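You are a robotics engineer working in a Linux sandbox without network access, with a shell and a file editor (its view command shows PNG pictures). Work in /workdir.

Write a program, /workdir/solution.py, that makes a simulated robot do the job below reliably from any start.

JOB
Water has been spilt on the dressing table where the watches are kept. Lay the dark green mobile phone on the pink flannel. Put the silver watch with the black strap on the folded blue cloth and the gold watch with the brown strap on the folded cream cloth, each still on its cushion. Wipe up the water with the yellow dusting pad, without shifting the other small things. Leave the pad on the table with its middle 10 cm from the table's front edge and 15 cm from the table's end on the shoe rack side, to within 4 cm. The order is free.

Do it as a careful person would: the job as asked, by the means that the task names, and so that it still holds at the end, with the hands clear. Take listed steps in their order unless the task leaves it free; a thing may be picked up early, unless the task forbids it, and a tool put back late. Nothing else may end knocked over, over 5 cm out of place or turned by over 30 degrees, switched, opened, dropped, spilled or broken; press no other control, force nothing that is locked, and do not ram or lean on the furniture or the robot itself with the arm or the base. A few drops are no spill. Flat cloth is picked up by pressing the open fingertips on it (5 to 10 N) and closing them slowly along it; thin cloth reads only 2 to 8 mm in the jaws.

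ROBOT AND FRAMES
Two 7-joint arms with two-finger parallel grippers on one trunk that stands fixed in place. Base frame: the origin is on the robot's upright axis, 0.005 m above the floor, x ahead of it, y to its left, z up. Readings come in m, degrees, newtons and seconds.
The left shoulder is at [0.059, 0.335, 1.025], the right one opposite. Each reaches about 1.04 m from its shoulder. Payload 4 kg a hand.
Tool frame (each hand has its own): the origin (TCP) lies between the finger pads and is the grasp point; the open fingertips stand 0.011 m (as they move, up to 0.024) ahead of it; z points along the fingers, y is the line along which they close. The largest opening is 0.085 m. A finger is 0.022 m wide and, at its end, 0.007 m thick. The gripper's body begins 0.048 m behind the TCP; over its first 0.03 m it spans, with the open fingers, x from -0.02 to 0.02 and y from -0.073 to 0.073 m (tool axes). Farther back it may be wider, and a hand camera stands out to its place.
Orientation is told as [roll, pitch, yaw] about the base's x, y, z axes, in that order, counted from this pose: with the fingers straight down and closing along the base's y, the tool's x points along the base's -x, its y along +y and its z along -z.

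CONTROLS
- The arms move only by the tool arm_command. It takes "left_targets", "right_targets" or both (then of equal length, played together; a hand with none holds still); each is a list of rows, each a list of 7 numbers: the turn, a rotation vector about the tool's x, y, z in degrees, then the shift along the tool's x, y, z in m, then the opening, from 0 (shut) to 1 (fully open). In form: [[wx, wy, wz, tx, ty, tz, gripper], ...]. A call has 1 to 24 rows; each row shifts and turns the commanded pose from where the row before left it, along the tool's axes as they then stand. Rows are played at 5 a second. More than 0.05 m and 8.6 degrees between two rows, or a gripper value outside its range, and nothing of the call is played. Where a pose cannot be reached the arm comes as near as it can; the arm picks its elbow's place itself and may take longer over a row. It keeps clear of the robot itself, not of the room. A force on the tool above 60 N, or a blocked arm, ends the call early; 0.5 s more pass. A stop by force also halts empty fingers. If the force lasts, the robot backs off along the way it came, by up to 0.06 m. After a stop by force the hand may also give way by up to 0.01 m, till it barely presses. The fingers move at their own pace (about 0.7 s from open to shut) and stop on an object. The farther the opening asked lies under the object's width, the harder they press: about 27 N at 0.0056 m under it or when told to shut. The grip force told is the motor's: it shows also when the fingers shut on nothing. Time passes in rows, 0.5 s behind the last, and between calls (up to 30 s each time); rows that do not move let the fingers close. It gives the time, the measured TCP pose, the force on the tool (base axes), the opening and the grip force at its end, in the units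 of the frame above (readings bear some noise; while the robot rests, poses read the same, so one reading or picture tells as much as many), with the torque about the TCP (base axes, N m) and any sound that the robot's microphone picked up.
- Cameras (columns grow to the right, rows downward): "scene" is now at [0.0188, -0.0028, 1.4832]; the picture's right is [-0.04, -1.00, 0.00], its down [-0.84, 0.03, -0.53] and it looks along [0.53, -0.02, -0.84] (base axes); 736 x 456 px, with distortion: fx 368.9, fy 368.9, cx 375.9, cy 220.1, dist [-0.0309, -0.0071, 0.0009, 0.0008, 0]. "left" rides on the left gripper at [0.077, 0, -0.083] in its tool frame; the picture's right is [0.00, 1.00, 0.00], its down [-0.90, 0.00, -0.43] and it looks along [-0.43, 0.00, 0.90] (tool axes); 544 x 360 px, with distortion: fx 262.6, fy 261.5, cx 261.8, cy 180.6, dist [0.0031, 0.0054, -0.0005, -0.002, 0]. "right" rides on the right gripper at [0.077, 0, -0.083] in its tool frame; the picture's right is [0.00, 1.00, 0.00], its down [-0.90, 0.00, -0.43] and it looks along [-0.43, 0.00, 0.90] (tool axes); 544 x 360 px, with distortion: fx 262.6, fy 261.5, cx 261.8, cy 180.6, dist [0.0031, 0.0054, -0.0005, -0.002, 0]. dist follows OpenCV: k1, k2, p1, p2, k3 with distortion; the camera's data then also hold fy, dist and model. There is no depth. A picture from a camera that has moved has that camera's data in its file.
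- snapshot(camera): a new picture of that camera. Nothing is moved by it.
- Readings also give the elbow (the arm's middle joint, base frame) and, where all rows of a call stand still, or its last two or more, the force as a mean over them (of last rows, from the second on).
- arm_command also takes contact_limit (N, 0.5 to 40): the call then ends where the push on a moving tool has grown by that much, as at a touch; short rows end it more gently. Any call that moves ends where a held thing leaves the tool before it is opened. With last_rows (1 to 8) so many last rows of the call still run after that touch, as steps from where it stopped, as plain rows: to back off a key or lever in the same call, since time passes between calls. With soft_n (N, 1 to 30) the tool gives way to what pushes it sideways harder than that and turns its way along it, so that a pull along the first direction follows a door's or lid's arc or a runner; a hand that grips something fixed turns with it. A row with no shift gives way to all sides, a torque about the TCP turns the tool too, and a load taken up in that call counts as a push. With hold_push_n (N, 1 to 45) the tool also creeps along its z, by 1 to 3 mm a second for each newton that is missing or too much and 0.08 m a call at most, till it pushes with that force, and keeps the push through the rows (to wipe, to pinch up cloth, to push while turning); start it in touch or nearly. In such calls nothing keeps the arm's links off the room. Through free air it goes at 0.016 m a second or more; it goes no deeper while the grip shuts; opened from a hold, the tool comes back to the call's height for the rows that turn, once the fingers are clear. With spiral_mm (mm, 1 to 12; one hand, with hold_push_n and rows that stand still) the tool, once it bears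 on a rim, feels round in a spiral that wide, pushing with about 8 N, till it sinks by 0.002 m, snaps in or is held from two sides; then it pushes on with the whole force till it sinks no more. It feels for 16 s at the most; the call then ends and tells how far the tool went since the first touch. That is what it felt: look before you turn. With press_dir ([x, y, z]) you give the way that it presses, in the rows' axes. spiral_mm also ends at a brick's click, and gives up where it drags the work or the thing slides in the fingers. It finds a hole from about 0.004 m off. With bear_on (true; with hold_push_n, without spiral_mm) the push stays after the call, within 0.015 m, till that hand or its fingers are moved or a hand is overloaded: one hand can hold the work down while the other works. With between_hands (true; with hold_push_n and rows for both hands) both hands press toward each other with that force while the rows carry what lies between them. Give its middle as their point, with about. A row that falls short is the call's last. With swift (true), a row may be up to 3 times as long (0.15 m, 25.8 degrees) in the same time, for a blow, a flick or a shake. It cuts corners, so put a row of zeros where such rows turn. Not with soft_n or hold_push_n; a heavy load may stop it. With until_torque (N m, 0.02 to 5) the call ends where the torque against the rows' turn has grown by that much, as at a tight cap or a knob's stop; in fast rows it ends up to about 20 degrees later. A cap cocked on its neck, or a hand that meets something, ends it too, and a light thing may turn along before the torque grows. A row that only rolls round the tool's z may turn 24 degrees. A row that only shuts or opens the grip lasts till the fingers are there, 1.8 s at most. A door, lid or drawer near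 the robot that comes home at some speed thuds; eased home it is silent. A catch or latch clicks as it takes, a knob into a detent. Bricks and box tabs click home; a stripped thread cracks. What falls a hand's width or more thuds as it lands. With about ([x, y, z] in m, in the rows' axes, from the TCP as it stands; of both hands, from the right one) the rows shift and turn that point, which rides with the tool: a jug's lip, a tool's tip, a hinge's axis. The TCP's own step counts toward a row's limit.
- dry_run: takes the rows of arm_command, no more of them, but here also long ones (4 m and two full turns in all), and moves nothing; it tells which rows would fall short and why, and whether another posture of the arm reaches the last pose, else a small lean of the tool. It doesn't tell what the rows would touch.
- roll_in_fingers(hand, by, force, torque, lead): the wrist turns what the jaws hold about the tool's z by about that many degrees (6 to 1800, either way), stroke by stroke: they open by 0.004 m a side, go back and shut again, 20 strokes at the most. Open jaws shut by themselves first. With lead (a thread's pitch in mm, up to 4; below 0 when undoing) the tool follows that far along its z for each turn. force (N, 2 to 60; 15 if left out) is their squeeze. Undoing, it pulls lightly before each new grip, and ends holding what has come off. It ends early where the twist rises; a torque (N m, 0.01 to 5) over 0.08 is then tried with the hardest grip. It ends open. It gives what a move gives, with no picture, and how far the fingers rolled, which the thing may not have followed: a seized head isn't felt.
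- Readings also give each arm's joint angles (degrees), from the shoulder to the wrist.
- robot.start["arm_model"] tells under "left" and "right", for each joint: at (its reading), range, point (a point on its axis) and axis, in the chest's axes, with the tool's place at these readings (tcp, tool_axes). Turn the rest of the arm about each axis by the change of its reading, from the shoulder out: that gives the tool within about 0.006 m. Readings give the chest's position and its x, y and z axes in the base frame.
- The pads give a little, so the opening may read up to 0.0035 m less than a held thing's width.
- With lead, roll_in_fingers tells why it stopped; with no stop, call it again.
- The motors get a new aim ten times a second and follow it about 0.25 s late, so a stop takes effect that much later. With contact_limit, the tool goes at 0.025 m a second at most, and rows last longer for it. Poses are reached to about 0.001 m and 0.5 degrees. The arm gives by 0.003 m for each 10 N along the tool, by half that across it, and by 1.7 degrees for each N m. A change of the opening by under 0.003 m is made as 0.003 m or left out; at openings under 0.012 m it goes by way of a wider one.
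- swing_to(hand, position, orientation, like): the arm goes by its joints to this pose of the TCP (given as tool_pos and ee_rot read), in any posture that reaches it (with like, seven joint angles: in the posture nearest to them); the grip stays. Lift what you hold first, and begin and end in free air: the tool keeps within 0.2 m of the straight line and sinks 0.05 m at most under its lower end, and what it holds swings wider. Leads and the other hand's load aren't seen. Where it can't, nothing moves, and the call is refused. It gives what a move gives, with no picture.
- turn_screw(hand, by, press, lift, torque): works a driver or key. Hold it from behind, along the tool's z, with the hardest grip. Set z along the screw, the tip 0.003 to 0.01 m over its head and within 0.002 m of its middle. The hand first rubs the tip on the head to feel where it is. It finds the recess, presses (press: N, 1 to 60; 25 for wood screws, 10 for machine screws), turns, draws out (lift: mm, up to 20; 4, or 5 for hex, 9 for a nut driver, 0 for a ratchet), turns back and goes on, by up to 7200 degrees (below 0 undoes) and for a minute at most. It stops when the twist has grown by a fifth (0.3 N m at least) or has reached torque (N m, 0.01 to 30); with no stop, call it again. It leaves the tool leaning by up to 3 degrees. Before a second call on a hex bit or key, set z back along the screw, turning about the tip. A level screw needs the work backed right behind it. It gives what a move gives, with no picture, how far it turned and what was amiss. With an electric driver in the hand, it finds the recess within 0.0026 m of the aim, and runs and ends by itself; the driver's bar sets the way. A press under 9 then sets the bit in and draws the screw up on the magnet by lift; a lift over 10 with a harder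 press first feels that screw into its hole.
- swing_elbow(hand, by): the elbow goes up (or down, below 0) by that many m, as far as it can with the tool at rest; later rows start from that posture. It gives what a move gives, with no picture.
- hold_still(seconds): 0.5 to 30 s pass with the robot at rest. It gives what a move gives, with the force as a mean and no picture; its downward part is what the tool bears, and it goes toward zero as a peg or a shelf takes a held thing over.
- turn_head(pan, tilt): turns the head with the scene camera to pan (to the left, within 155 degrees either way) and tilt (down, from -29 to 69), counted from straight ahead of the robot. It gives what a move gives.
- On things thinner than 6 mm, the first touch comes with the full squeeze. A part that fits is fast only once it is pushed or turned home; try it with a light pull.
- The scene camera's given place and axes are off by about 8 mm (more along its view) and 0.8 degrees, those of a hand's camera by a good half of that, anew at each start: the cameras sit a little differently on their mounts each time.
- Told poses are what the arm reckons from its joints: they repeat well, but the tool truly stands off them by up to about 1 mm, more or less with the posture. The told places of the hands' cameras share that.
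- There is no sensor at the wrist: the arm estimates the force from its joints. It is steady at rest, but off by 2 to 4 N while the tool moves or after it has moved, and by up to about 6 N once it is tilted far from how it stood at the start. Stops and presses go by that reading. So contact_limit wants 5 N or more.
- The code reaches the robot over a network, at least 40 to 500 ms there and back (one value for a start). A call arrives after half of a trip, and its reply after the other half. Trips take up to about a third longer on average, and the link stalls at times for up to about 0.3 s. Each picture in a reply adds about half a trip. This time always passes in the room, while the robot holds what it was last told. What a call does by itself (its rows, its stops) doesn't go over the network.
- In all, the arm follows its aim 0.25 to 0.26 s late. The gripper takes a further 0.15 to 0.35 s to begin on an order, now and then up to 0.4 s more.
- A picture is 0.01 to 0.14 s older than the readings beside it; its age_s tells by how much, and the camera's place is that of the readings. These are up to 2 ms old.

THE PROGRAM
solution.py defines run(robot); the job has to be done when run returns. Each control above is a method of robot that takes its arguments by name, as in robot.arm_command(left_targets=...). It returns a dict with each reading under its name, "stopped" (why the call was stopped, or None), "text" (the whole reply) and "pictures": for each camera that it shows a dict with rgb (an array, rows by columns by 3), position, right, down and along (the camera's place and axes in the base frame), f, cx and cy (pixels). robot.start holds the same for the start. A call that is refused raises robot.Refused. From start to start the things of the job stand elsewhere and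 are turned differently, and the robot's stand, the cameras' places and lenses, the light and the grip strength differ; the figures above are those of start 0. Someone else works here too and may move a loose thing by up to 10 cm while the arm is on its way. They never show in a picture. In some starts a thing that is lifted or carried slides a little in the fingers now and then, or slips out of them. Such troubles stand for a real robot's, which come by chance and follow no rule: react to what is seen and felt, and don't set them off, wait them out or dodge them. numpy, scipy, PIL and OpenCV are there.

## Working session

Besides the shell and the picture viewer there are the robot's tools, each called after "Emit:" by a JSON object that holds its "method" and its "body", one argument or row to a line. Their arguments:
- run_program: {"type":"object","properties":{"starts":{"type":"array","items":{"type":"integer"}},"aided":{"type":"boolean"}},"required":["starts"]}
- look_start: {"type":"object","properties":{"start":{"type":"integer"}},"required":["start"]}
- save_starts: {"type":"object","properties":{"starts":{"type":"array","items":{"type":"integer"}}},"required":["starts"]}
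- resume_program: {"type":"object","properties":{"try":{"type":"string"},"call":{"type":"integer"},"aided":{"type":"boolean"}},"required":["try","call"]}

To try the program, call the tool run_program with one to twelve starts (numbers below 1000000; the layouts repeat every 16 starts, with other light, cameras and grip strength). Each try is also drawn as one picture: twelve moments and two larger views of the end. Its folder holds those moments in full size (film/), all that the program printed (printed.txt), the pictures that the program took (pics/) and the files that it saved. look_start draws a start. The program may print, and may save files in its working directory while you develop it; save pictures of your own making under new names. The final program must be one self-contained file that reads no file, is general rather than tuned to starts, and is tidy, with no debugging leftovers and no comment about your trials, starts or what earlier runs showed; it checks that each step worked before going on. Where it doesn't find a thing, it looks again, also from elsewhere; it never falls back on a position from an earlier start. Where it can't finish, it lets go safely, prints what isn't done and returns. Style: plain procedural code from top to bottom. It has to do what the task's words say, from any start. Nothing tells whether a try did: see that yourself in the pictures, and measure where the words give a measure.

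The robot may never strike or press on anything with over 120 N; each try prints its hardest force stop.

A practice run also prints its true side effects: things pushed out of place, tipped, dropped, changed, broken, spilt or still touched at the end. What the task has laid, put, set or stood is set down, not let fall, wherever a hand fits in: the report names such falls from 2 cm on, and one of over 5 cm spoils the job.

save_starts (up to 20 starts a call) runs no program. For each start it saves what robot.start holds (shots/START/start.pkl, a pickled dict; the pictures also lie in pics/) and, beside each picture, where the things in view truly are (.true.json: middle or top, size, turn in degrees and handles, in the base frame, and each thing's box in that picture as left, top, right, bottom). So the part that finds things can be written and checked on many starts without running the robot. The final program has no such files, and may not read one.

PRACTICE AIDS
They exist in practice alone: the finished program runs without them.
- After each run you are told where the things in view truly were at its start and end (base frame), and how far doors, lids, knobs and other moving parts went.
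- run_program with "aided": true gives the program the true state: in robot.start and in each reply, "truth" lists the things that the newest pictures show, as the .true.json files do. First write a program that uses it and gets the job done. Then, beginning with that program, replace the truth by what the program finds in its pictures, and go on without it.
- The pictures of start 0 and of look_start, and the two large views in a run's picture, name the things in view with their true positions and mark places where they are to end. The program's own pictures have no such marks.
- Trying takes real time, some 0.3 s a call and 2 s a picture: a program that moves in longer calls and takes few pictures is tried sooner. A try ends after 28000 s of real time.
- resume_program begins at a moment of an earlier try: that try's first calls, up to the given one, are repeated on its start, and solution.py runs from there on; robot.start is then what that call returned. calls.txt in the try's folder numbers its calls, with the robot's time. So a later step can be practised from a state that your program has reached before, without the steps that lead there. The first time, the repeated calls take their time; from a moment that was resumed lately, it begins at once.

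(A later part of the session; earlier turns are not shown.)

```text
truly, at the start (base frame, m): mobile phone middle [0.694, -0.242, 0.765], turned 180.0 degrees; make-up flannel middle [0.86, -0.454, 0.763], its own corners [[0.766, -0.53, 0.763], [0.931, -0.549, 0.763], [0.952, -0.383, 0.763], [0.786, -0.364, 0.763]], 100% lying open; automatic watch on its cushion middle [0.773, 0.087, 0.78], turned -75.0 degrees; polishing cloth middle [0.602, 0.223, 0.766], turned 5.0 degrees; automatic watch on its cushion middle [0.654, 0.067, 0.78], turned 52.0 degrees; polishing cloth middle [0.649, 0.432, 0.766], turned 2.0 degrees; dusting pad middle [0.603, -0.299, 0.776]; dressing table top [0.823, 0.505, 0.76], turned -2.0 degrees; make-up sponge middle [0.606, -0.172, 0.779]; ultrasonic cleaner start button middle [0.767, 0.267, 0.853], slid to -0.0 (shut 0.0, open 0.004); musical jewel box crank middle [0.792, -0.29, 0.796], turned to 0.0 degrees (shut 0.0, open 360.0); musical jewel box lid middle [0.876, -0.227, 0.851], turned to -0.0 degrees (shut 0.0, open 100.0); ultrasonic cleaner lid middle [0.861, 0.324, 0.854], turned to -0.0 degrees (shut 0.0, open 100.0); ultrasonic cleaner middle [0.838, 0.324, 0.806], turned -92.0 degrees; watch winder power switch middle [0.842, 0.058, 0.808], slid to 0.0 (shut 0.0, open 0.028)
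truly, at the end (base frame, m): mobile phone middle [0.861, -0.457, 0.77], turned -100.0 degrees; make-up flannel middle [0.86, -0.454, 0.763], its own corners [[0.766, -0.53, 0.763], [0.931, -0.549, 0.763], [0.952, -0.383, 0.763], [0.786, -0.364, 0.763]], 100% lying open; automatic watch on its cushion middle [0.603, 0.224, 0.792], turned -75.0 degrees; polishing cloth middle [0.602, 0.223, 0.766], turned 5.0 degrees; automatic watch on its cushion middle [0.651, 0.434, 0.792], turned 55.0 degrees; polishing cloth middle [0.649, 0.432, 0.766], turned 2.0 degrees; dusting pad middle [0.61, -0.44, 0.776]; dressing table top [0.823, 0.505, 0.76], turned -2.0 degrees; stand of gel nail tips middle [0.68, 0.584, 0.77], turned -92.0 degrees; ultrasonic cleaner start button middle [0.767, 0.267, 0.853], slid to -0.0 (shut 0.0, open 0.004)
truly, parts that move: ultrasonic cleaner start button slides from 0 (shut) to 4 (open) mm: -0 at the start, -0 to -0 on the way, -0 at the end; musical jewel box crank turns from 0 (shut) to 360 (open) degrees: 0 at the start, 0 to 0 on the way, 0 at the end; musical jewel box lid turns from 0 (shut) to 100 (open) degrees: -0 at the start, -0 to -0 on the way, -0 at the end; ultrasonic cleaner lid turns from 0 (shut) to 100 (open) degrees: -0 at the start, -0 to -0 on the way, -0 at the end; watch winder power switch slides from 0 (shut) to 28 (open) mm: 0 at the start, 0 to 0 on the way, 0 at the end; watch winder cup turns from 0 (shut) to 360 (open) degrees: -0 at the start, -0 to -0 on the way, -0 at the end; nail lamp start button slides from 0 (shut) to 4 (open) mm: -0 at the start, -0 to -0 on the way, -0 at the end; right dressing chest jewellery drawer slides from 0 (shut) to 360 (open) mm: 0 at the start, 0 to 0 on the way, 0 at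 the end

start 1668: the program ran to its end; ended at 365 s after 142 calls; force stops 0; side effects: none; picture: runs/017_start1668/film.png
truly, at the start (base frame, m): mobile phone middle [0.698, -0.317, 0.761], turned 13.0 degrees; make-up flannel middle [0.821, -0.525, 0.76], its own corners [[0.72, -0.593, 0.76], [0.884, -0.625, 0.76], [0.918, -0.462, 0.76], [0.754, -0.429, 0.76]], 100% lying open; automatic watch on its cushion middle [0.731, -0.031, 0.776], turned 60.0 degrees; polishing cloth middle [0.646, 0.176, 0.763], turned -6.0 degrees; automatic watch on its cushion middle [0.585, 0.036, 0.776], turned -46.0 degrees; polishing cloth middle [0.667, 0.365, 0.763], turned -6.0 degrees; dusting pad middle [0.577, -0.35, 0.772]; dressing table top [0.861, 0.434, 0.757], turned -6.0 degrees; ultrasonic cleaner start button middle [0.786, 0.2, 0.849], slid to -0.0 (shut 0.0, open 0.004); make-up sponge middle [0.59, -0.223, 0.775]; watch winder power switch middle [0.844, -0.013, 0.805], slid to 0.0 (shut 0.0, open 0.028); ultrasonic cleaner middle [0.862, 0.252, 0.802], turned -96.0 degrees; ultrasonic cleaner lid middle [0.885, 0.25, 0.851], turned to -0.0 degrees (shut 0.0, open 100.0); watch winder cup middle [0.909, -0.035, 0.838], turned to -0.0 degrees (shut 0.0, open 360.0); musical jewel box crank middle [0.766, -0.356, 0.793], turned to 0.0 degrees (shut 0.0, open 360.0); watch winder middle [0.904, -0.034, 0.819], turned -96.0 degrees
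truly, at the end (base frame, m): mobile phone middle [0.819, -0.526, 0.767], turned 80.0 degrees; make-up flannel middle [0.821, -0.525, 0.76], its own corners [[0.72, -0.593, 0.76], [0.884, -0.625, 0.76], [0.918, -0.462, 0.76], [0.754, -0.429, 0.76]], 100% lying open; automatic watch on its cushion middle [0.644, 0.177, 0.788], turned 60.0 degrees; polishing cloth middle [0.646, 0.176, 0.763], turned -6.0 degrees; automatic watch on its cushion middle [0.665, 0.369, 0.788], turned -44.0 degrees; polishing cloth middle [0.667, 0.365, 0.763], turned -6.0 degrees; dusting pad middle [0.573, -0.493, 0.772]; dressing table top [0.861, 0.434, 0.757], turned -6.0 degrees; stand of gel nail tips middle [0.725, 0.524, 0.767], turned -96.0 degrees; make-up sponge middle [0.59, -0.223, 0.775]; musical jewel box crank middle [0.766, -0.356, 0.793], turned to 0.0 degrees (shut 0.0, open 360.0)
truly, parts that move: ultrasonic cleaner start button slides from 0 (shut) to 4 (open) mm: -0 at the start, -0 to -0 on the way, -0 at the end; watch winder power switch slides from 0 (shut) to 28 (open) mm: 0 at the start, 0 to 0 on the way, 0 at the end; ultrasonic cleaner lid turns from 0 (shut) to 100 (open) degrees: -0 at the start, -0 to -0 on the way, -0 at the end; watch winder cup turns from 0 (shut) to 360 (open) degrees: -0 at the start, -0 to -0 on the way, -0 at the end; musical jewel box crank turns from 0 (shut) to 360 (open) degrees: 0 at the start, 0 to 0 on the way, 0 at the end; musical jewel box lid turns from 0 (shut) to 100 (open) degrees: -0 at the start, -0 to -0 on the way, -0 at the end; right dressing chest jewellery drawer slides from 0 (shut) to 360 (open) mm: 0 at the start, 0 to 0 on the way, 0 at the end; right dressing chest perfume drawer slides from 0 (shut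) to 360 (open) mm: 0 at the start, 0 to 0 on the way, 0 at the end

start 1685: the program ran to its end; ended at 341 s after 140 calls; force stops 0; side effects: none; picture: runs/017_start1685/film.png
truly, at the start (base frame, m): mobile phone middle [0.676, -0.208, 0.769], turned -145.0 degrees; make-up flannel middle [0.84, -0.374, 0.767], its own corners [[0.754, -0.46, 0.767], [0.921, -0.461, 0.767], [0.924, -0.294, 0.767], [0.757, -0.292, 0.767]], 100% lying open; automatic watch on its cushion middle [0.572, 0.149, 0.784], turned 92.0 degrees; polishing cloth middle [0.536, 0.282, 0.77], turned 4.0 degrees; automatic watch on its cushion middle [0.687, 0.227, 0.784], turned -55.0 degrees; polishing cloth middle [0.522, 0.471, 0.77], turned 4.0 degrees; dusting pad middle [0.567, -0.248, 0.779]; dressing table top [0.699, 0.575, 0.764], turned 4.0 degrees; make-up sponge middle [0.557, -0.121, 0.783]; watch winder power switch middle [0.767, 0.133, 0.812], slid to 0.0 (shut 0.0, open 0.028); musical jewel box crank middle [0.755, -0.219, 0.8], turned to 0.0 degrees (shut 0.0, open 360.0)
truly, at the end (base frame, m): mobile phone middle [0.842, -0.378, 0.774], turned -90.0 degrees; make-up flannel middle [0.84, -0.374, 0.767], its own corners [[0.754, -0.46, 0.767], [0.921, -0.461, 0.767], [0.924, -0.294, 0.767], [0.757, -0.292, 0.767]], 100% lying open; automatic watch on its cushion middle [0.537, 0.283, 0.796], turned 114.0 degrees; polishing cloth middle [0.536, 0.282, 0.77], turned 4.0 degrees; automatic watch on its cushion middle [0.52, 0.479, 0.796], turned -106.0 degrees; polishing cloth middle [0.522, 0.471, 0.77], turned 4.0 degrees; dusting pad middle [0.59, -0.386, 0.779]; dressing table top [0.699, 0.575, 0.764], turned 4.0 degrees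; ultrasonic cleaner start button middle [0.67, 0.332, 0.857], slid to -0.0 (shut 0.0, open 0.004); stand of gel nail tips middle [0.549, 0.639, 0.774], turned -86.0 degrees; ultrasonic cleaner lid middle [0.757, 0.399, 0.858], turned to -0.0 degrees (shut 0.0, open 100.0); ultrasonic cleaner middle [0.735, 0.397, 0.809], turned -86.0 degrees; nail lamp start button middle [0.749, 0.649, 0.869], slid to -0.0 (shut 0.0, open 0.004); stand of gel nail tips middle [0.539, 0.763, 0.774], turned -86.0 degrees
truly, parts that move: watch winder power switch slides from 0 (shut) to 28 (open) mm: 0 at the start, 0 to 0 on the way, 0 at the end; musical jewel box crank turns from 0 (shut) to 360 (open) degrees: 0 at the start, 0 to 0 on the way, 0 at the end; ultrasonic cleaner lid turns from 0 (shut) to 100 (open) degrees: -0 at the start, -0 to -0 on the way, -0 at the end; nail lamp start button slides from 0 (shut) to 4 (open) mm: -0 at the start, -0 to -0 on the way, -0 at the end; ultrasonic cleaner start button slides from 0 (shut) to 4 (open) mm: -0 at the start, -0 to -0 on the way, -0 at the end; watch winder cup turns from 0 (shut) to 360 (open) degrees: -0 at the start, -0 to -0 on the way, -0 at the end; musical jewel box lid turns from 0 (shut) to 100 (open) degrees: -0 at the start, -0 to -0 on the way, -0 at the end; right dressing chest jewellery drawer slides from 0 (shut) to 360 (open) mm: 0 at the start, 0 to 0 on the way, 0 at the end

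start 1702: the program ran to its end; ended at 394 s after 172 calls; force stops 0; side effects: none; picture: runs/017_start1702/film.png
truly, at the start (base frame, m): mobile phone middle [0.727, -0.064, 0.774], turned 21.0 degrees; make-up flannel middle [0.878, -0.405, 0.773], its own corners [[0.791, -0.489, 0.773], [0.958, -0.492, 0.773], [0.963, -0.325, 0.773], [0.796, -0.322, 0.773]], 100% lying open; automatic watch on its cushion middle [0.637, 0.126, 0.789], turned 127.0 degrees; polishing cloth middle [0.549, 0.261, 0.776], turned 0.0 degrees; automatic watch on its cushion middle [0.522, 0.063, 0.789], turned -123.0 degrees; polishing cloth middle [0.549, 0.447, 0.776], turned -83.0 degrees; dusting pad middle [0.606, -0.275, 0.785]; dressing table top [0.747, 0.546, 0.77], turned 4.0 degrees; make-up sponge middle [0.597, -0.149, 0.788]; ultrasonic cleaner start button middle [0.715, 0.303, 0.862], slid to -0.0 (shut 0.0, open 0.004); musical jewel box crank middle [0.794, -0.248, 0.806], turned to 0.0 degrees (shut 0.0, open 360.0); musical jewel box lid middle [0.871, -0.177, 0.861], turned to -0.0 degrees (shut 0.0, open 100.0); ultrasonic cleaner lid middle [0.803, 0.369, 0.864], turned to -0.0 degrees (shut 0.0, open 100.0); ultrasonic cleaner middle [0.78, 0.368, 0.815], turned -86.0 degrees; musical jewel box middle [0.88, -0.177, 0.815], turned -86.0 degrees; watch winder power switch middle [0.81, 0.103, 0.818], slid to 0.0 (shut 0.0, open 0.028)
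truly, at the end (base frame, m): mobile phone middle [0.883, -0.411, 0.78], turned 90.0 degrees; make-up flannel middle [0.878, -0.405, 0.773], its own corners [[0.791, -0.489, 0.773], [0.958, -0.492, 0.773], [0.963, -0.325, 0.773], [0.796, -0.322, 0.773]], 100% lying open; automatic watch on its cushion middle [0.547, 0.261, 0.801], turned 130.0 degrees; polishing cloth middle [0.549, 0.261, 0.776], turned 0.0 degrees; automatic watch on its cushion middle [0.548, 0.448, 0.801], turned -120.0 degrees; polishing cloth middle [0.549, 0.447, 0.776], turned -83.0 degrees; dusting pad middle [0.627, -0.413, 0.785]; dressing table top [0.747, 0.546, 0.77], turned 4.0 degrees; stand of gel nail tips middle [0.597, 0.611, 0.78], turned -86.0 degrees; ultrasonic cleaner start button middle [0.715, 0.303, 0.862], slid to -0.0 (shut 0.0, open 0.004); stand of gel nail tips middle [0.589, 0.736, 0.78], turned -86.0 degrees; nail lamp start button middle [0.797, 0.62, 0.874], slid to -0.0 (shut 0.0, open 0.004); ultrasonic cleaner lid middle [0.803, 0.369, 0.864], turned to -0.0 degrees (shut 0.0, open 100.0); ultrasonic cleaner middle [0.78, 0.368, 0.815], turned -86.0 degrees; blusher compact lid middle [0.513, 0.816, 0.79], turned to -0.0 degrees (shut 0.0, open 100.0)
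truly, parts that move: ultrasonic cleaner start button slides from 0 (shut) to 4 (open) mm: -0 at the start, -0 to -0 on the way, -0 at the end; musical jewel box crank turns from 0 (shut) to 360 (open) degrees: 0 at the start, 0 to 0 on the way, 0 at the end; musical jewel box lid turns from 0 (shut) to 100 (open) degrees: -0 at the start, -0 to -0 on the way, -0 at the end; ultrasonic cleaner lid turns from 0 (shut) to 100 (open) degrees: -0 at the start, -0 to -0 on the way, -0 at the end; watch winder power switch slides from 0 (shut) to 28 (open) mm: 0 at the start, 0 to 0 on the way, 0 at the end; right dressing chest jewellery drawer slides from 0 (shut) to 360 (open) mm: 0 at the start, 0 to 0 on the way, 0 at the end; blusher compact lid turns from 0 (shut) to 100 (open) degrees: -0 at the start, -0 to -0 on the way, -0 at the end; nail lamp start button slides from 0 (shut) to 4 (open) mm: -0 at the start, -0 to -0 on the way, -0 at the end

start 1719: the program ran to its end; ended at 364 s after 145 calls; force stops 0; side effects: none; picture: runs/017_start1719/film.png
truly, at the start (base frame, m): mobile phone middle [0.714, -0.319, 0.76], turned -13.0 degrees; make-up flannel middle [0.841, -0.513, 0.758], its own corners [[0.746, -0.588, 0.758], [0.911, -0.609, 0.758], [0.934, -0.443, 0.758], [0.768, -0.422, 0.758]], 100% lying open; automatic watch on its cushion middle [0.691, -0.15, 0.775], turned 174.0 degrees; polishing cloth middle [0.618, 0.174, 0.761], turned -2.0 degrees; automatic watch on its cushion middle [0.747, -0.034, 0.775], turned 76.0 degrees; polishing cloth middle [0.626, 0.364, 0.761], turned -2.0 degrees; dusting pad middle [0.585, -0.355, 0.77]; dressing table top [0.815, 0.446, 0.755], turned -2.0 degrees; make-up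 sponge middle [0.59, -0.228, 0.774]; musical jewel box crank middle [0.775, -0.349, 0.791], turned to 0.0 degrees (shut 0.0, open 360.0); musical jewel box lid middle [0.859, -0.287, 0.846], turned to -0.0 degrees (shut 0.0, open 100.0); musical jewel box middle [0.869, -0.287, 0.8], turned -92.0 degrees
truly, at the end (base frame, m): mobile phone middle [0.845, -0.512, 0.765], turned 81.0 degrees; make-up flannel middle [0.841, -0.513, 0.758], its own corners [[0.746, -0.588, 0.758], [0.911, -0.609, 0.758], [0.934, -0.443, 0.758], [0.768, -0.422, 0.758]], 100% lying open; automatic watch on its cushion middle [0.615, 0.175, 0.787], turned 175.0 degrees; polishing cloth middle [0.618, 0.174, 0.761], turned -2.0 degrees; automatic watch on its cushion middle [0.625, 0.366, 0.787], turned 75.0 degrees; polishing cloth middle [0.626, 0.364, 0.761], turned -2.0 degrees; dusting pad middle [0.596, -0.495, 0.77]; dressing table top [0.815, 0.446, 0.755], turned -2.0 degrees; stand of gel nail tips middle [0.673, 0.527, 0.765], turned -92.0 degrees; make-up sponge middle [0.59, -0.228, 0.774]; stand of gel nail tips middle [0.679, 0.652, 0.765], turned -92.0 degrees; blusher compact lid middle [0.612, 0.74, 0.775], turned to -0.0 degrees (shut 0.0, open 100.0); blusher compact middle [0.612, 0.74, 0.763], turned -99.0 degrees
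truly, parts that move: musical jewel box crank turns from 0 (shut) to 360 (open) degrees: 0 at the start, 0 to 0 on the way, 0 at the end; musical jewel box lid turns from 0 (shut) to 100 (open) degrees: -0 at the start, -0 to -0 on the way, -0 at the end; blusher compact lid turns from 0 (shut) to 100 (open) degrees: -0 at the start, -0 to -0 on the way, -0 at the end; ultrasonic cleaner start button slides from 0 (shut) to 4 (open) mm: -0 at the start, -0 to -0 on the way, -0 at the end; ultrasonic cleaner lid turns from 0 (shut) to 100 (open) degrees: -0 at the start, -0 to -0 on the way, -0 at the end; watch winder power switch slides from 0 (shut) to 28 (open) mm: 0 at the start, 0 to 0 on the way, 0 at the end; watch winder cup turns from 0 (shut) to 360 (open) degrees: -0 at the start, -0 to -0 on the way, -0 at the end; nail lamp start button slides from 0 (shut) to 4 (open) mm: -0 at the start, -0 to -0 on the way, -0 at the end

start 1736: the program ran to its end; ended at 346 s after 132 calls; force stops 0; side effects: none; picture: runs/017_start1736/film.png
truly, at the start (base frame, m): mobile phone middle [0.776, -0.044, 0.771], turned 89.0 degrees; make-up flannel middle [0.853, -0.426, 0.769], its own corners [[0.759, -0.503, 0.769], [0.925, -0.52, 0.769], [0.944, -0.353, 0.769], [0.778, -0.336, 0.769]], 100% lying open; automatic watch on its cushion middle [0.84, 0.188, 0.786], turned -177.0 degrees; polishing cloth middle [0.613, 0.256, 0.772], turned -1.0 degrees; automatic watch on its cushion middle [0.62, 0.124, 0.786], turned 151.0 degrees; polishing cloth middle [0.616, 0.446, 0.772], turned -1.0 degrees; dusting pad middle [0.593, -0.274, 0.781]; dressing table top [0.803, 0.533, 0.766], turned -1.0 degrees; ultrasonic cleaner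 start button middle [0.75, 0.293, 0.858], slid to -0.0 (shut 0.0, open 0.004); make-up sponge middle [0.595, -0.147, 0.784]; watch winder power switch middle [0.828, 0.086, 0.814], slid to 0.0 (shut 0.0, open 0.028); ultrasonic cleaner middle [0.821, 0.352, 0.811], turned -91.0 degrees; ultrasonic cleaner lid middle [0.843, 0.352, 0.86], turned to -0.0 degrees (shut 0.0, open 100.0); watch winder cup middle [0.895, 0.071, 0.847], turned to -0.0 degrees (shut 0.0, open 360.0)
truly, at the end (base frame, m): mobile phone middle [0.853, -0.431, 0.776], turned 85.0 degrees; make-up flannel middle [0.853, -0.426, 0.769], its own corners [[0.759, -0.503, 0.769], [0.925, -0.52, 0.769], [0.944, -0.353, 0.769], [0.778, -0.336, 0.769]], 100% lying open; automatic watch on its cushion middle [0.613, 0.255, 0.798], turned -155.0 degrees; polishing cloth middle [0.612, 0.256, 0.772], turned -1.0 degrees; automatic watch on its cushion middle [0.616, 0.445, 0.798], turned 150.0 degrees; polishing cloth middle [0.616, 0.446, 0.772], turned -1.0 degrees; dusting pad middle [0.601, -0.414, 0.781]; dressing table top [0.803, 0.533, 0.766], turned -1.0 degrees; stand of gel nail tips middle [0.659, 0.61, 0.776], turned -91.0 degrees; ultrasonic cleaner start button middle [0.75, 0.293, 0.858], slid to -0.0 (shut 0.0, open 0.004)
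truly, parts that move: ultrasonic cleaner start button slides from 0 (shut) to 4 (open) mm: -0 at the start, -0 to -0 on the way, -0 at the end; watch winder power switch slides from 0 (shut) to 28 (open) mm: 0 at the start, 0 to 0 on the way, 0 at the end; ultrasonic cleaner lid turns from 0 (shut) to 100 (open) degrees: -0 at the start, -0 to -0 on the way, -0 at the end; watch winder cup turns from 0 (shut) to 360 (open) degrees: -0 at the start, -0 to -0 on the way, -0 at the end; nail lamp start button slides from 0 (shut) to 4 (open) mm: -0 at the start, -0 to -0 on the way, -0 at the end; musical jewel box lid turns from 0 (shut) to 100 (open) degrees: -0 at the start, -0 to -0 on the way, -0 at the end; musical jewel box crank turns from 0 (shut) to 360 (open) degrees: 0 at the start, 0 to 0 on the way, 0 at the end; right dressing chest jewellery drawer slides from 0 (shut) to 360 (open) mm: 0 at the start, 0 to 0 on the way, 0 at the end

start 1753: the program ran to its end; ended at 370 s after 142 calls; force stops 0; side effects: none; picture: runs/017_start1753/film.png
truly, at the start (base frame, m): mobile phone middle [0.736, -0.049, 0.771], turned 4.0 degrees; make-up flannel middle [0.87, -0.388, 0.769], its own corners [[0.783, -0.472, 0.769], [0.949, -0.476, 0.769], [0.955, -0.309, 0.769], [0.788, -0.305, 0.769]], 100% lying open; automatic watch on its cushion middle [0.837, -0.011, 0.786], turned -63.0 degrees; polishing cloth middle [0.553, 0.231, 0.772], turned -91.0 degrees; automatic watch on its cushion middle [0.59, 0.109, 0.786], turned 95.0 degrees; polishing cloth middle [0.523, 0.418, 0.772], turned -176.0 degrees; dusting pad middle [0.599, -0.258, 0.782]; dressing table top [0.743, 0.563, 0.766], turned 4.0 degrees; make-up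 sponge middle [0.59, -0.131, 0.785]; ultrasonic cleaner start button middle [0.71, 0.32, 0.859], slid to -0.0 (shut 0.0, open 0.004); watch winder power switch middle [0.804, 0.12, 0.814], slid to 0.0 (shut 0.0, open 0.028); musical jewel box crank middle [0.787, -0.231, 0.802], turned to 0.0 degrees (shut 0.0, open 360.0); watch winder cup middle [0.872, 0.11, 0.847], turned to -0.0 degrees (shut 0.0, open 360.0); ultrasonic cleaner lid middle [0.798, 0.386, 0.86], turned to -0.0 degrees (shut 0.0, open 100.0); ultrasonic cleaner middle [0.775, 0.385, 0.812], turned -86.0 degrees; musical jewel box lid middle [0.864, -0.161, 0.857], turned to -0.0 degrees (shut 0.0, open 100.0)
truly, at the end (base frame, m): mobile phone middle [0.873, -0.392, 0.776], turned 85.0 degrees; make-up flannel middle [0.87, -0.388, 0.769], its own corners [[0.783, -0.472, 0.769], [0.949, -0.476, 0.769], [0.955, -0.309, 0.769], [0.788, -0.305, 0.769]], 100% lying open; automatic watch on its cushion middle [0.55, 0.232, 0.798], turned -130.0 degrees; polishing cloth middle [0.553, 0.232, 0.772], turned -91.0 degrees; automatic watch on its cushion middle [0.523, 0.418, 0.798], turned 133.0 degrees; polishing cloth middle [0.523, 0.418, 0.772], turned -176.0 degrees; dusting pad middle [0.616, -0.396, 0.782]; dressing table top [0.743, 0.563, 0.766], turned 4.0 degrees; stand of gel nail tips middle [0.593, 0.629, 0.776], turned -86.0 degrees; ultrasonic cleaner start button middle [0.71, 0.32, 0.859], slid to -0.0 (shut 0.0, open 0.004); ultrasonic cleaner lid middle [0.798, 0.386, 0.86], turned to -0.0 degrees (shut 0.0, open 100.0); ultrasonic cleaner middle [0.775, 0.385, 0.812], turned -86.0 degrees; nail lamp start button middle [0.793, 0.636, 0.871], slid to -0.0 (shut 0.0, open 0.004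); stand of gel nail tips middle [0.585, 0.753, 0.776], turned -86.0 degrees
truly, parts that move: ultrasonic cleaner start button slides from 0 (shut) to 4 (open) mm: -0 at the start, -0 to -0 on the way, -0 at the end; watch winder power switch slides from 0 (shut) to 28 (open) mm: 0 at the start, 0 to 0 on the way, 0 at the end; musical jewel box crank turns from 0 (shut) to 360 (open) degrees: 0 at the start, 0 to 0 on the way, 0 at the end; watch winder cup turns from 0 (shut) to 360 (open) degrees: -0 at the start, -0 to -0 on the way, -0 at the end; ultrasonic cleaner lid turns from 0 (shut) to 100 (open) degrees: -0 at the start, -0 to -0 on the way, -0 at the end; musical jewel box lid turns from 0 (shut) to 100 (open) degrees: -0 at the start, -0 to -0 on the way, -0 at the end; nail lamp start button slides from 0 (shut) to 4 (open) mm: -0 at the start, -0 to -0 on the way, -0 at the end; right dressing chest jewellery drawer slides from 0 (shut) to 360 (open) mm: 0 at the start, 0 to 0 on the way, 0 at the end

start 1774: the program ran to its end; ended at 331 s after 131 calls; force stops 0; side effects: none; picture: runs/017_start1774/film.png
truly, at the start (base frame, m): mobile phone middle [0.709, -0.216, 0.757], turned 85.0 degrees; make-up flannel middle [0.846, -0.48, 0.755], its own corners [[0.75, -0.554, 0.755], [0.915, -0.575, 0.755], [0.939, -0.41, 0.755], [0.773, -0.389, 0.755]], 100% lying open; automatic watch on its cushion middle [0.542, 0.014, 0.772], turned -123.0 degrees; polishing cloth middle [0.622, 0.207, 0.758], turned -2.0 degrees; automatic watch on its cushion middle [0.904, 0.13, 0.772], turned -147.0 degrees; polishing cloth middle [0.63, 0.397, 0.758], turned -2.0 degrees; dusting pad middle [0.59, -0.322, 0.767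]; dressing table top [0.819, 0.479, 0.752], turned -2.0 degrees; make-up sponge middle [0.594, -0.195, 0.771]; musical jewel box crank middle [0.78, -0.315, 0.788], turned to 0.0 degrees (shut 0.0, open 360.0); musical jewel box lid middle [0.864, -0.253, 0.843], turned to -0.0 degrees (shut 0.0, open 100.0); ultrasonic cleaner start button middle [0.761, 0.242, 0.844], slid to -0.0 (shut 0.0, open 0.004); musical jewel box middle [0.873, -0.254, 0.797], turned -92.0 degrees
truly, at the end (base frame, m): mobile phone middle [0.845, -0.477, 0.762], turned 80.0 degrees; make-up flannel middle [0.846, -0.48, 0.755], its own corners [[0.75, -0.554, 0.755], [0.915, -0.575, 0.755], [0.939, -0.41, 0.755], [0.773, -0.389, 0.755]], 100% lying open; automatic watch on its cushion middle [0.623, 0.208, 0.784], turned -125.0 degrees; polishing cloth middle [0.622, 0.207, 0.758], turned -2.0 degrees; automatic watch on its cushion middle [0.621, 0.396, 0.784], turned -65.0 degrees; polishing cloth middle [0.63, 0.397, 0.758], turned -2.0 degrees; dusting pad middle [0.596, -0.459, 0.767]; dressing table top [0.819, 0.479, 0.752], turned -2.0 degrees; stand of gel nail tips middle [0.677, 0.56, 0.762], turned -92.0 degrees; stand of gel nail tips middle [0.682, 0.685, 0.762], turned -92.0 degrees; make-up sponge middle [0.594, -0.195, 0.771]
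truly, parts that move: musical jewel box crank turns from 0 (shut) to 360 (open) degrees: 0 at the start, 0 to 0 on the way, 0 at the end; musical jewel box lid turns from 0 (shut) to 100 (open) degrees: -0 at the start, -0 to -0 on the way, -0 at the end; ultrasonic cleaner start button slides from 0 (shut) to 4 (open) mm: -0 at the start, -0 to -0 on the way, -0 at the end; ultrasonic cleaner lid turns from 0 (shut) to 100 (open) degrees: -0 at the start, -0 to -0 on the way, -0 at the end; watch winder power switch slides from 0 (shut) to 28 (open) mm: 0 at the start, 0 to 0 on the way, 0 at the end; watch winder cup turns from 0 (shut) to 360 (open) degrees: -0 at the start, -0 to -0 on the way, -0 at the end; right dressing chest jewellery drawer slides from 0 (shut) to 360 (open) mm: 0 at the start, 0 to 0 on the way, 0 at the end; right dressing chest perfume drawer slides from 0 (shut) to 360 (open) mm: 0 at the start, 0 to 0 on the way, 0 at the end

start 1791: the program ran to its end; ended at 416 s after 156 calls; force stops 0; side effects: none; picture: runs/017_start1791/film.png
truly, at the start (base frame, m): mobile phone middle [0.698, -0.171, 0.76], turned 137.0 degrees; make-up flannel middle [0.853, -0.42, 0.758], its own corners [[0.766, -0.505, 0.758], [0.932, -0.508, 0.758], [0.938, -0.341, 0.758], [0.771, -0.337, 0.758]], 100% lying open; automatic watch on its cushion middle [0.711, 0.183, 0.775], turned -119.0 degrees; polishing cloth middle [0.558, 0.24, 0.761], turned 4.0 degrees; automatic watch on its cushion middle [0.53, 0.109, 0.775], turned -141.0 degrees; polishing cloth middle [0.559, 0.44, 0.761], turned 3.0 degrees; dusting pad middle [0.582, -0.29, 0.77]; dressing table top [0.725, 0.531, 0.755], turned 4.0 degrees; ultrasonic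 cleaner start button middle [0.692, 0.288, 0.848], slid to -0.0 (shut 0.0, open 0.004); make-up sponge middle [0.573, -0.163, 0.774]; ultrasonic cleaner lid middle [0.781, 0.354, 0.849], turned to -0.0 degrees (shut 0.0, open 100.0); ultrasonic cleaner middle [0.758, 0.353, 0.8], turned -86.0 degrees; watch winder power switch middle [0.786, 0.088, 0.803], slid to 0.0 (shut 0.0, open 0.028); musical jewel box crank middle [0.77, -0.264, 0.791], turned to 0.0 degrees (shut 0.0, open 360.0); watch winder cup middle [0.854, 0.078, 0.836], turned to -0.0 degrees (shut 0.0, open 360.0); watch winder middle [0.849, 0.078, 0.818], turned -86.0 degrees
truly, at the end (base frame, m): mobile phone middle [0.854, -0.419, 0.765], turned 85.0 degrees; make-up flannel middle [0.853, -0.42, 0.758], its own corners [[0.766, -0.505, 0.758], [0.932, -0.508, 0.758], [0.938, -0.341, 0.758], [0.771, -0.337, 0.758]], 100% lying open; automatic watch on its cushion middle [0.559, 0.242, 0.787], turned -135.0 degrees; polishing cloth middle [0.558, 0.24, 0.761], turned 4.0 degrees; automatic watch on its cushion middle [0.558, 0.442, 0.787], turned -145.0 degrees; polishing cloth middle [0.559, 0.44, 0.761], turned 3.0 degrees; dusting pad middle [0.604, -0.426, 0.77]; dressing table top [0.725, 0.531, 0.755], turned 4.0 degrees; stand of gel nail tips middle [0.576, 0.597, 0.765], turned -86.0 degrees; ultrasonic cleaner start button middle [0.692, 0.288, 0.848], slid to -0.0 (shut 0.0, open 0.004); nail lamp start button middle [0.776, 0.604, 0.86], slid to -0.0 (shut 0.0, open 0.004); stand of gel nail tips middle [0.568, 0.721, 0.765], turned -86.0 degrees; ultrasonic cleaner lid middle [0.781, 0.354, 0.849], turned to -0.0 degrees (shut 0.0, open 100.0); ultrasonic cleaner middle [0.758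, 0.353, 0.8], turned -86.0 degrees; blusher compact lid middle [0.492, 0.802, 0.775], turned to -0.0 degrees (shut 0.0, open 100.0)
truly, parts that move: ultrasonic cleaner start button slides from 0 (shut) to 4 (open) mm: -0 at the start, -0 to -0 on the way, -0 at the end; ultrasonic cleaner lid turns from 0 (shut) to 100 (open) degrees: -0 at the start, -0 to -0 on the way, -0 at the end; watch winder power switch slides from 0 (shut) to 28 (open) mm: 0 at the start, 0 to 0 on the way, 0 at the end; musical jewel box crank turns from 0 (shut) to 360 (open) degrees: 0 at the start, 0 to 0 on the way, 0 at the end; watch winder cup turns from 0 (shut) to 360 (open) degrees: -0 at the start, -0 to -0 on the way, -0 at the end; nail lamp start button slides from 0 (shut) to 4 (open) mm: -0 at the start, -0 to -0 on the way, -0 at the end; blusher compact lid turns from 0 (shut) to 100 (open) degrees: -0 at the start, -0 to -0 on the way, -0 at the end; musical jewel box lid turns from 0 (shut) to 100 (open) degrees: -0 at the start, -0 to -0 on the way, -0 at the end
```

```bash
cd /workdir && md5sum solution.py && wc -l solution.py && ls runs | tail -20 && ls runs/017_start1600 runs/017_start1600/pics | head -120
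```

```text
12a16dd7bcfe416c7f61f908a6b2c4f5  solution.py
1199 solution.py
016_start102
016_start105
016_start106
016_start107
016_start108
016_start109
016_start110
016_start96
017_start1600
017_start1617
017_start1634
017_start1651
017_start1668
017_start1685
017_start1702
017_start1719
017_start1736
017_start1753
017_start1774
017_start1791
runs/017_start1600:
calls.txt
film
film.png
pics
printed.txt
solution.py

runs/017_start1600/pics:
000_left.json
000_left.png
000_right.json
000_right.png
000_scene.json
000_scene.png
006_scene.json
006_scene.png
008_left.json
008_left.png
011_left.json
011_left.png
013_left.json
013_left.png
016_left.json
016_left.png
021_right.json
021_right.png
024_right.json
024_right.png
038_left.json
038_left.png
043_left.json
043_left.png
046_left.json
046_left.png
053_left.json
053_left.png
059_left.json
059_left.png
062_left.json
062_left.png
067_left.json
067_left.png
070_left.json
070_left.png
076_left.json
076_left.png
082_left.json
082_left.png
087_right.json
087_right.png
092_right.json
092_right.png
094_right.json
094_right.png
113_right.json
113_right.png
118_left.json
118_left.png
123_right.json
123_right.png
125_right.json
125_right.png
129_right.json
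129_right.png
131_right.json
131_right.png
137_right.json
137_right.png
141_right.json
141_right.png
143_right.json
143_right.png
150_right.json
150_right.png
155_right.json
155_right.png
160_left.json
160_left.png
162_left.json
162_left.png
164_left.json
164_left.png
166_left.json
166_left.png
171_right.json
171_right.png
173_right.json
173_right.png
176_scene.json
176_scene.png
```

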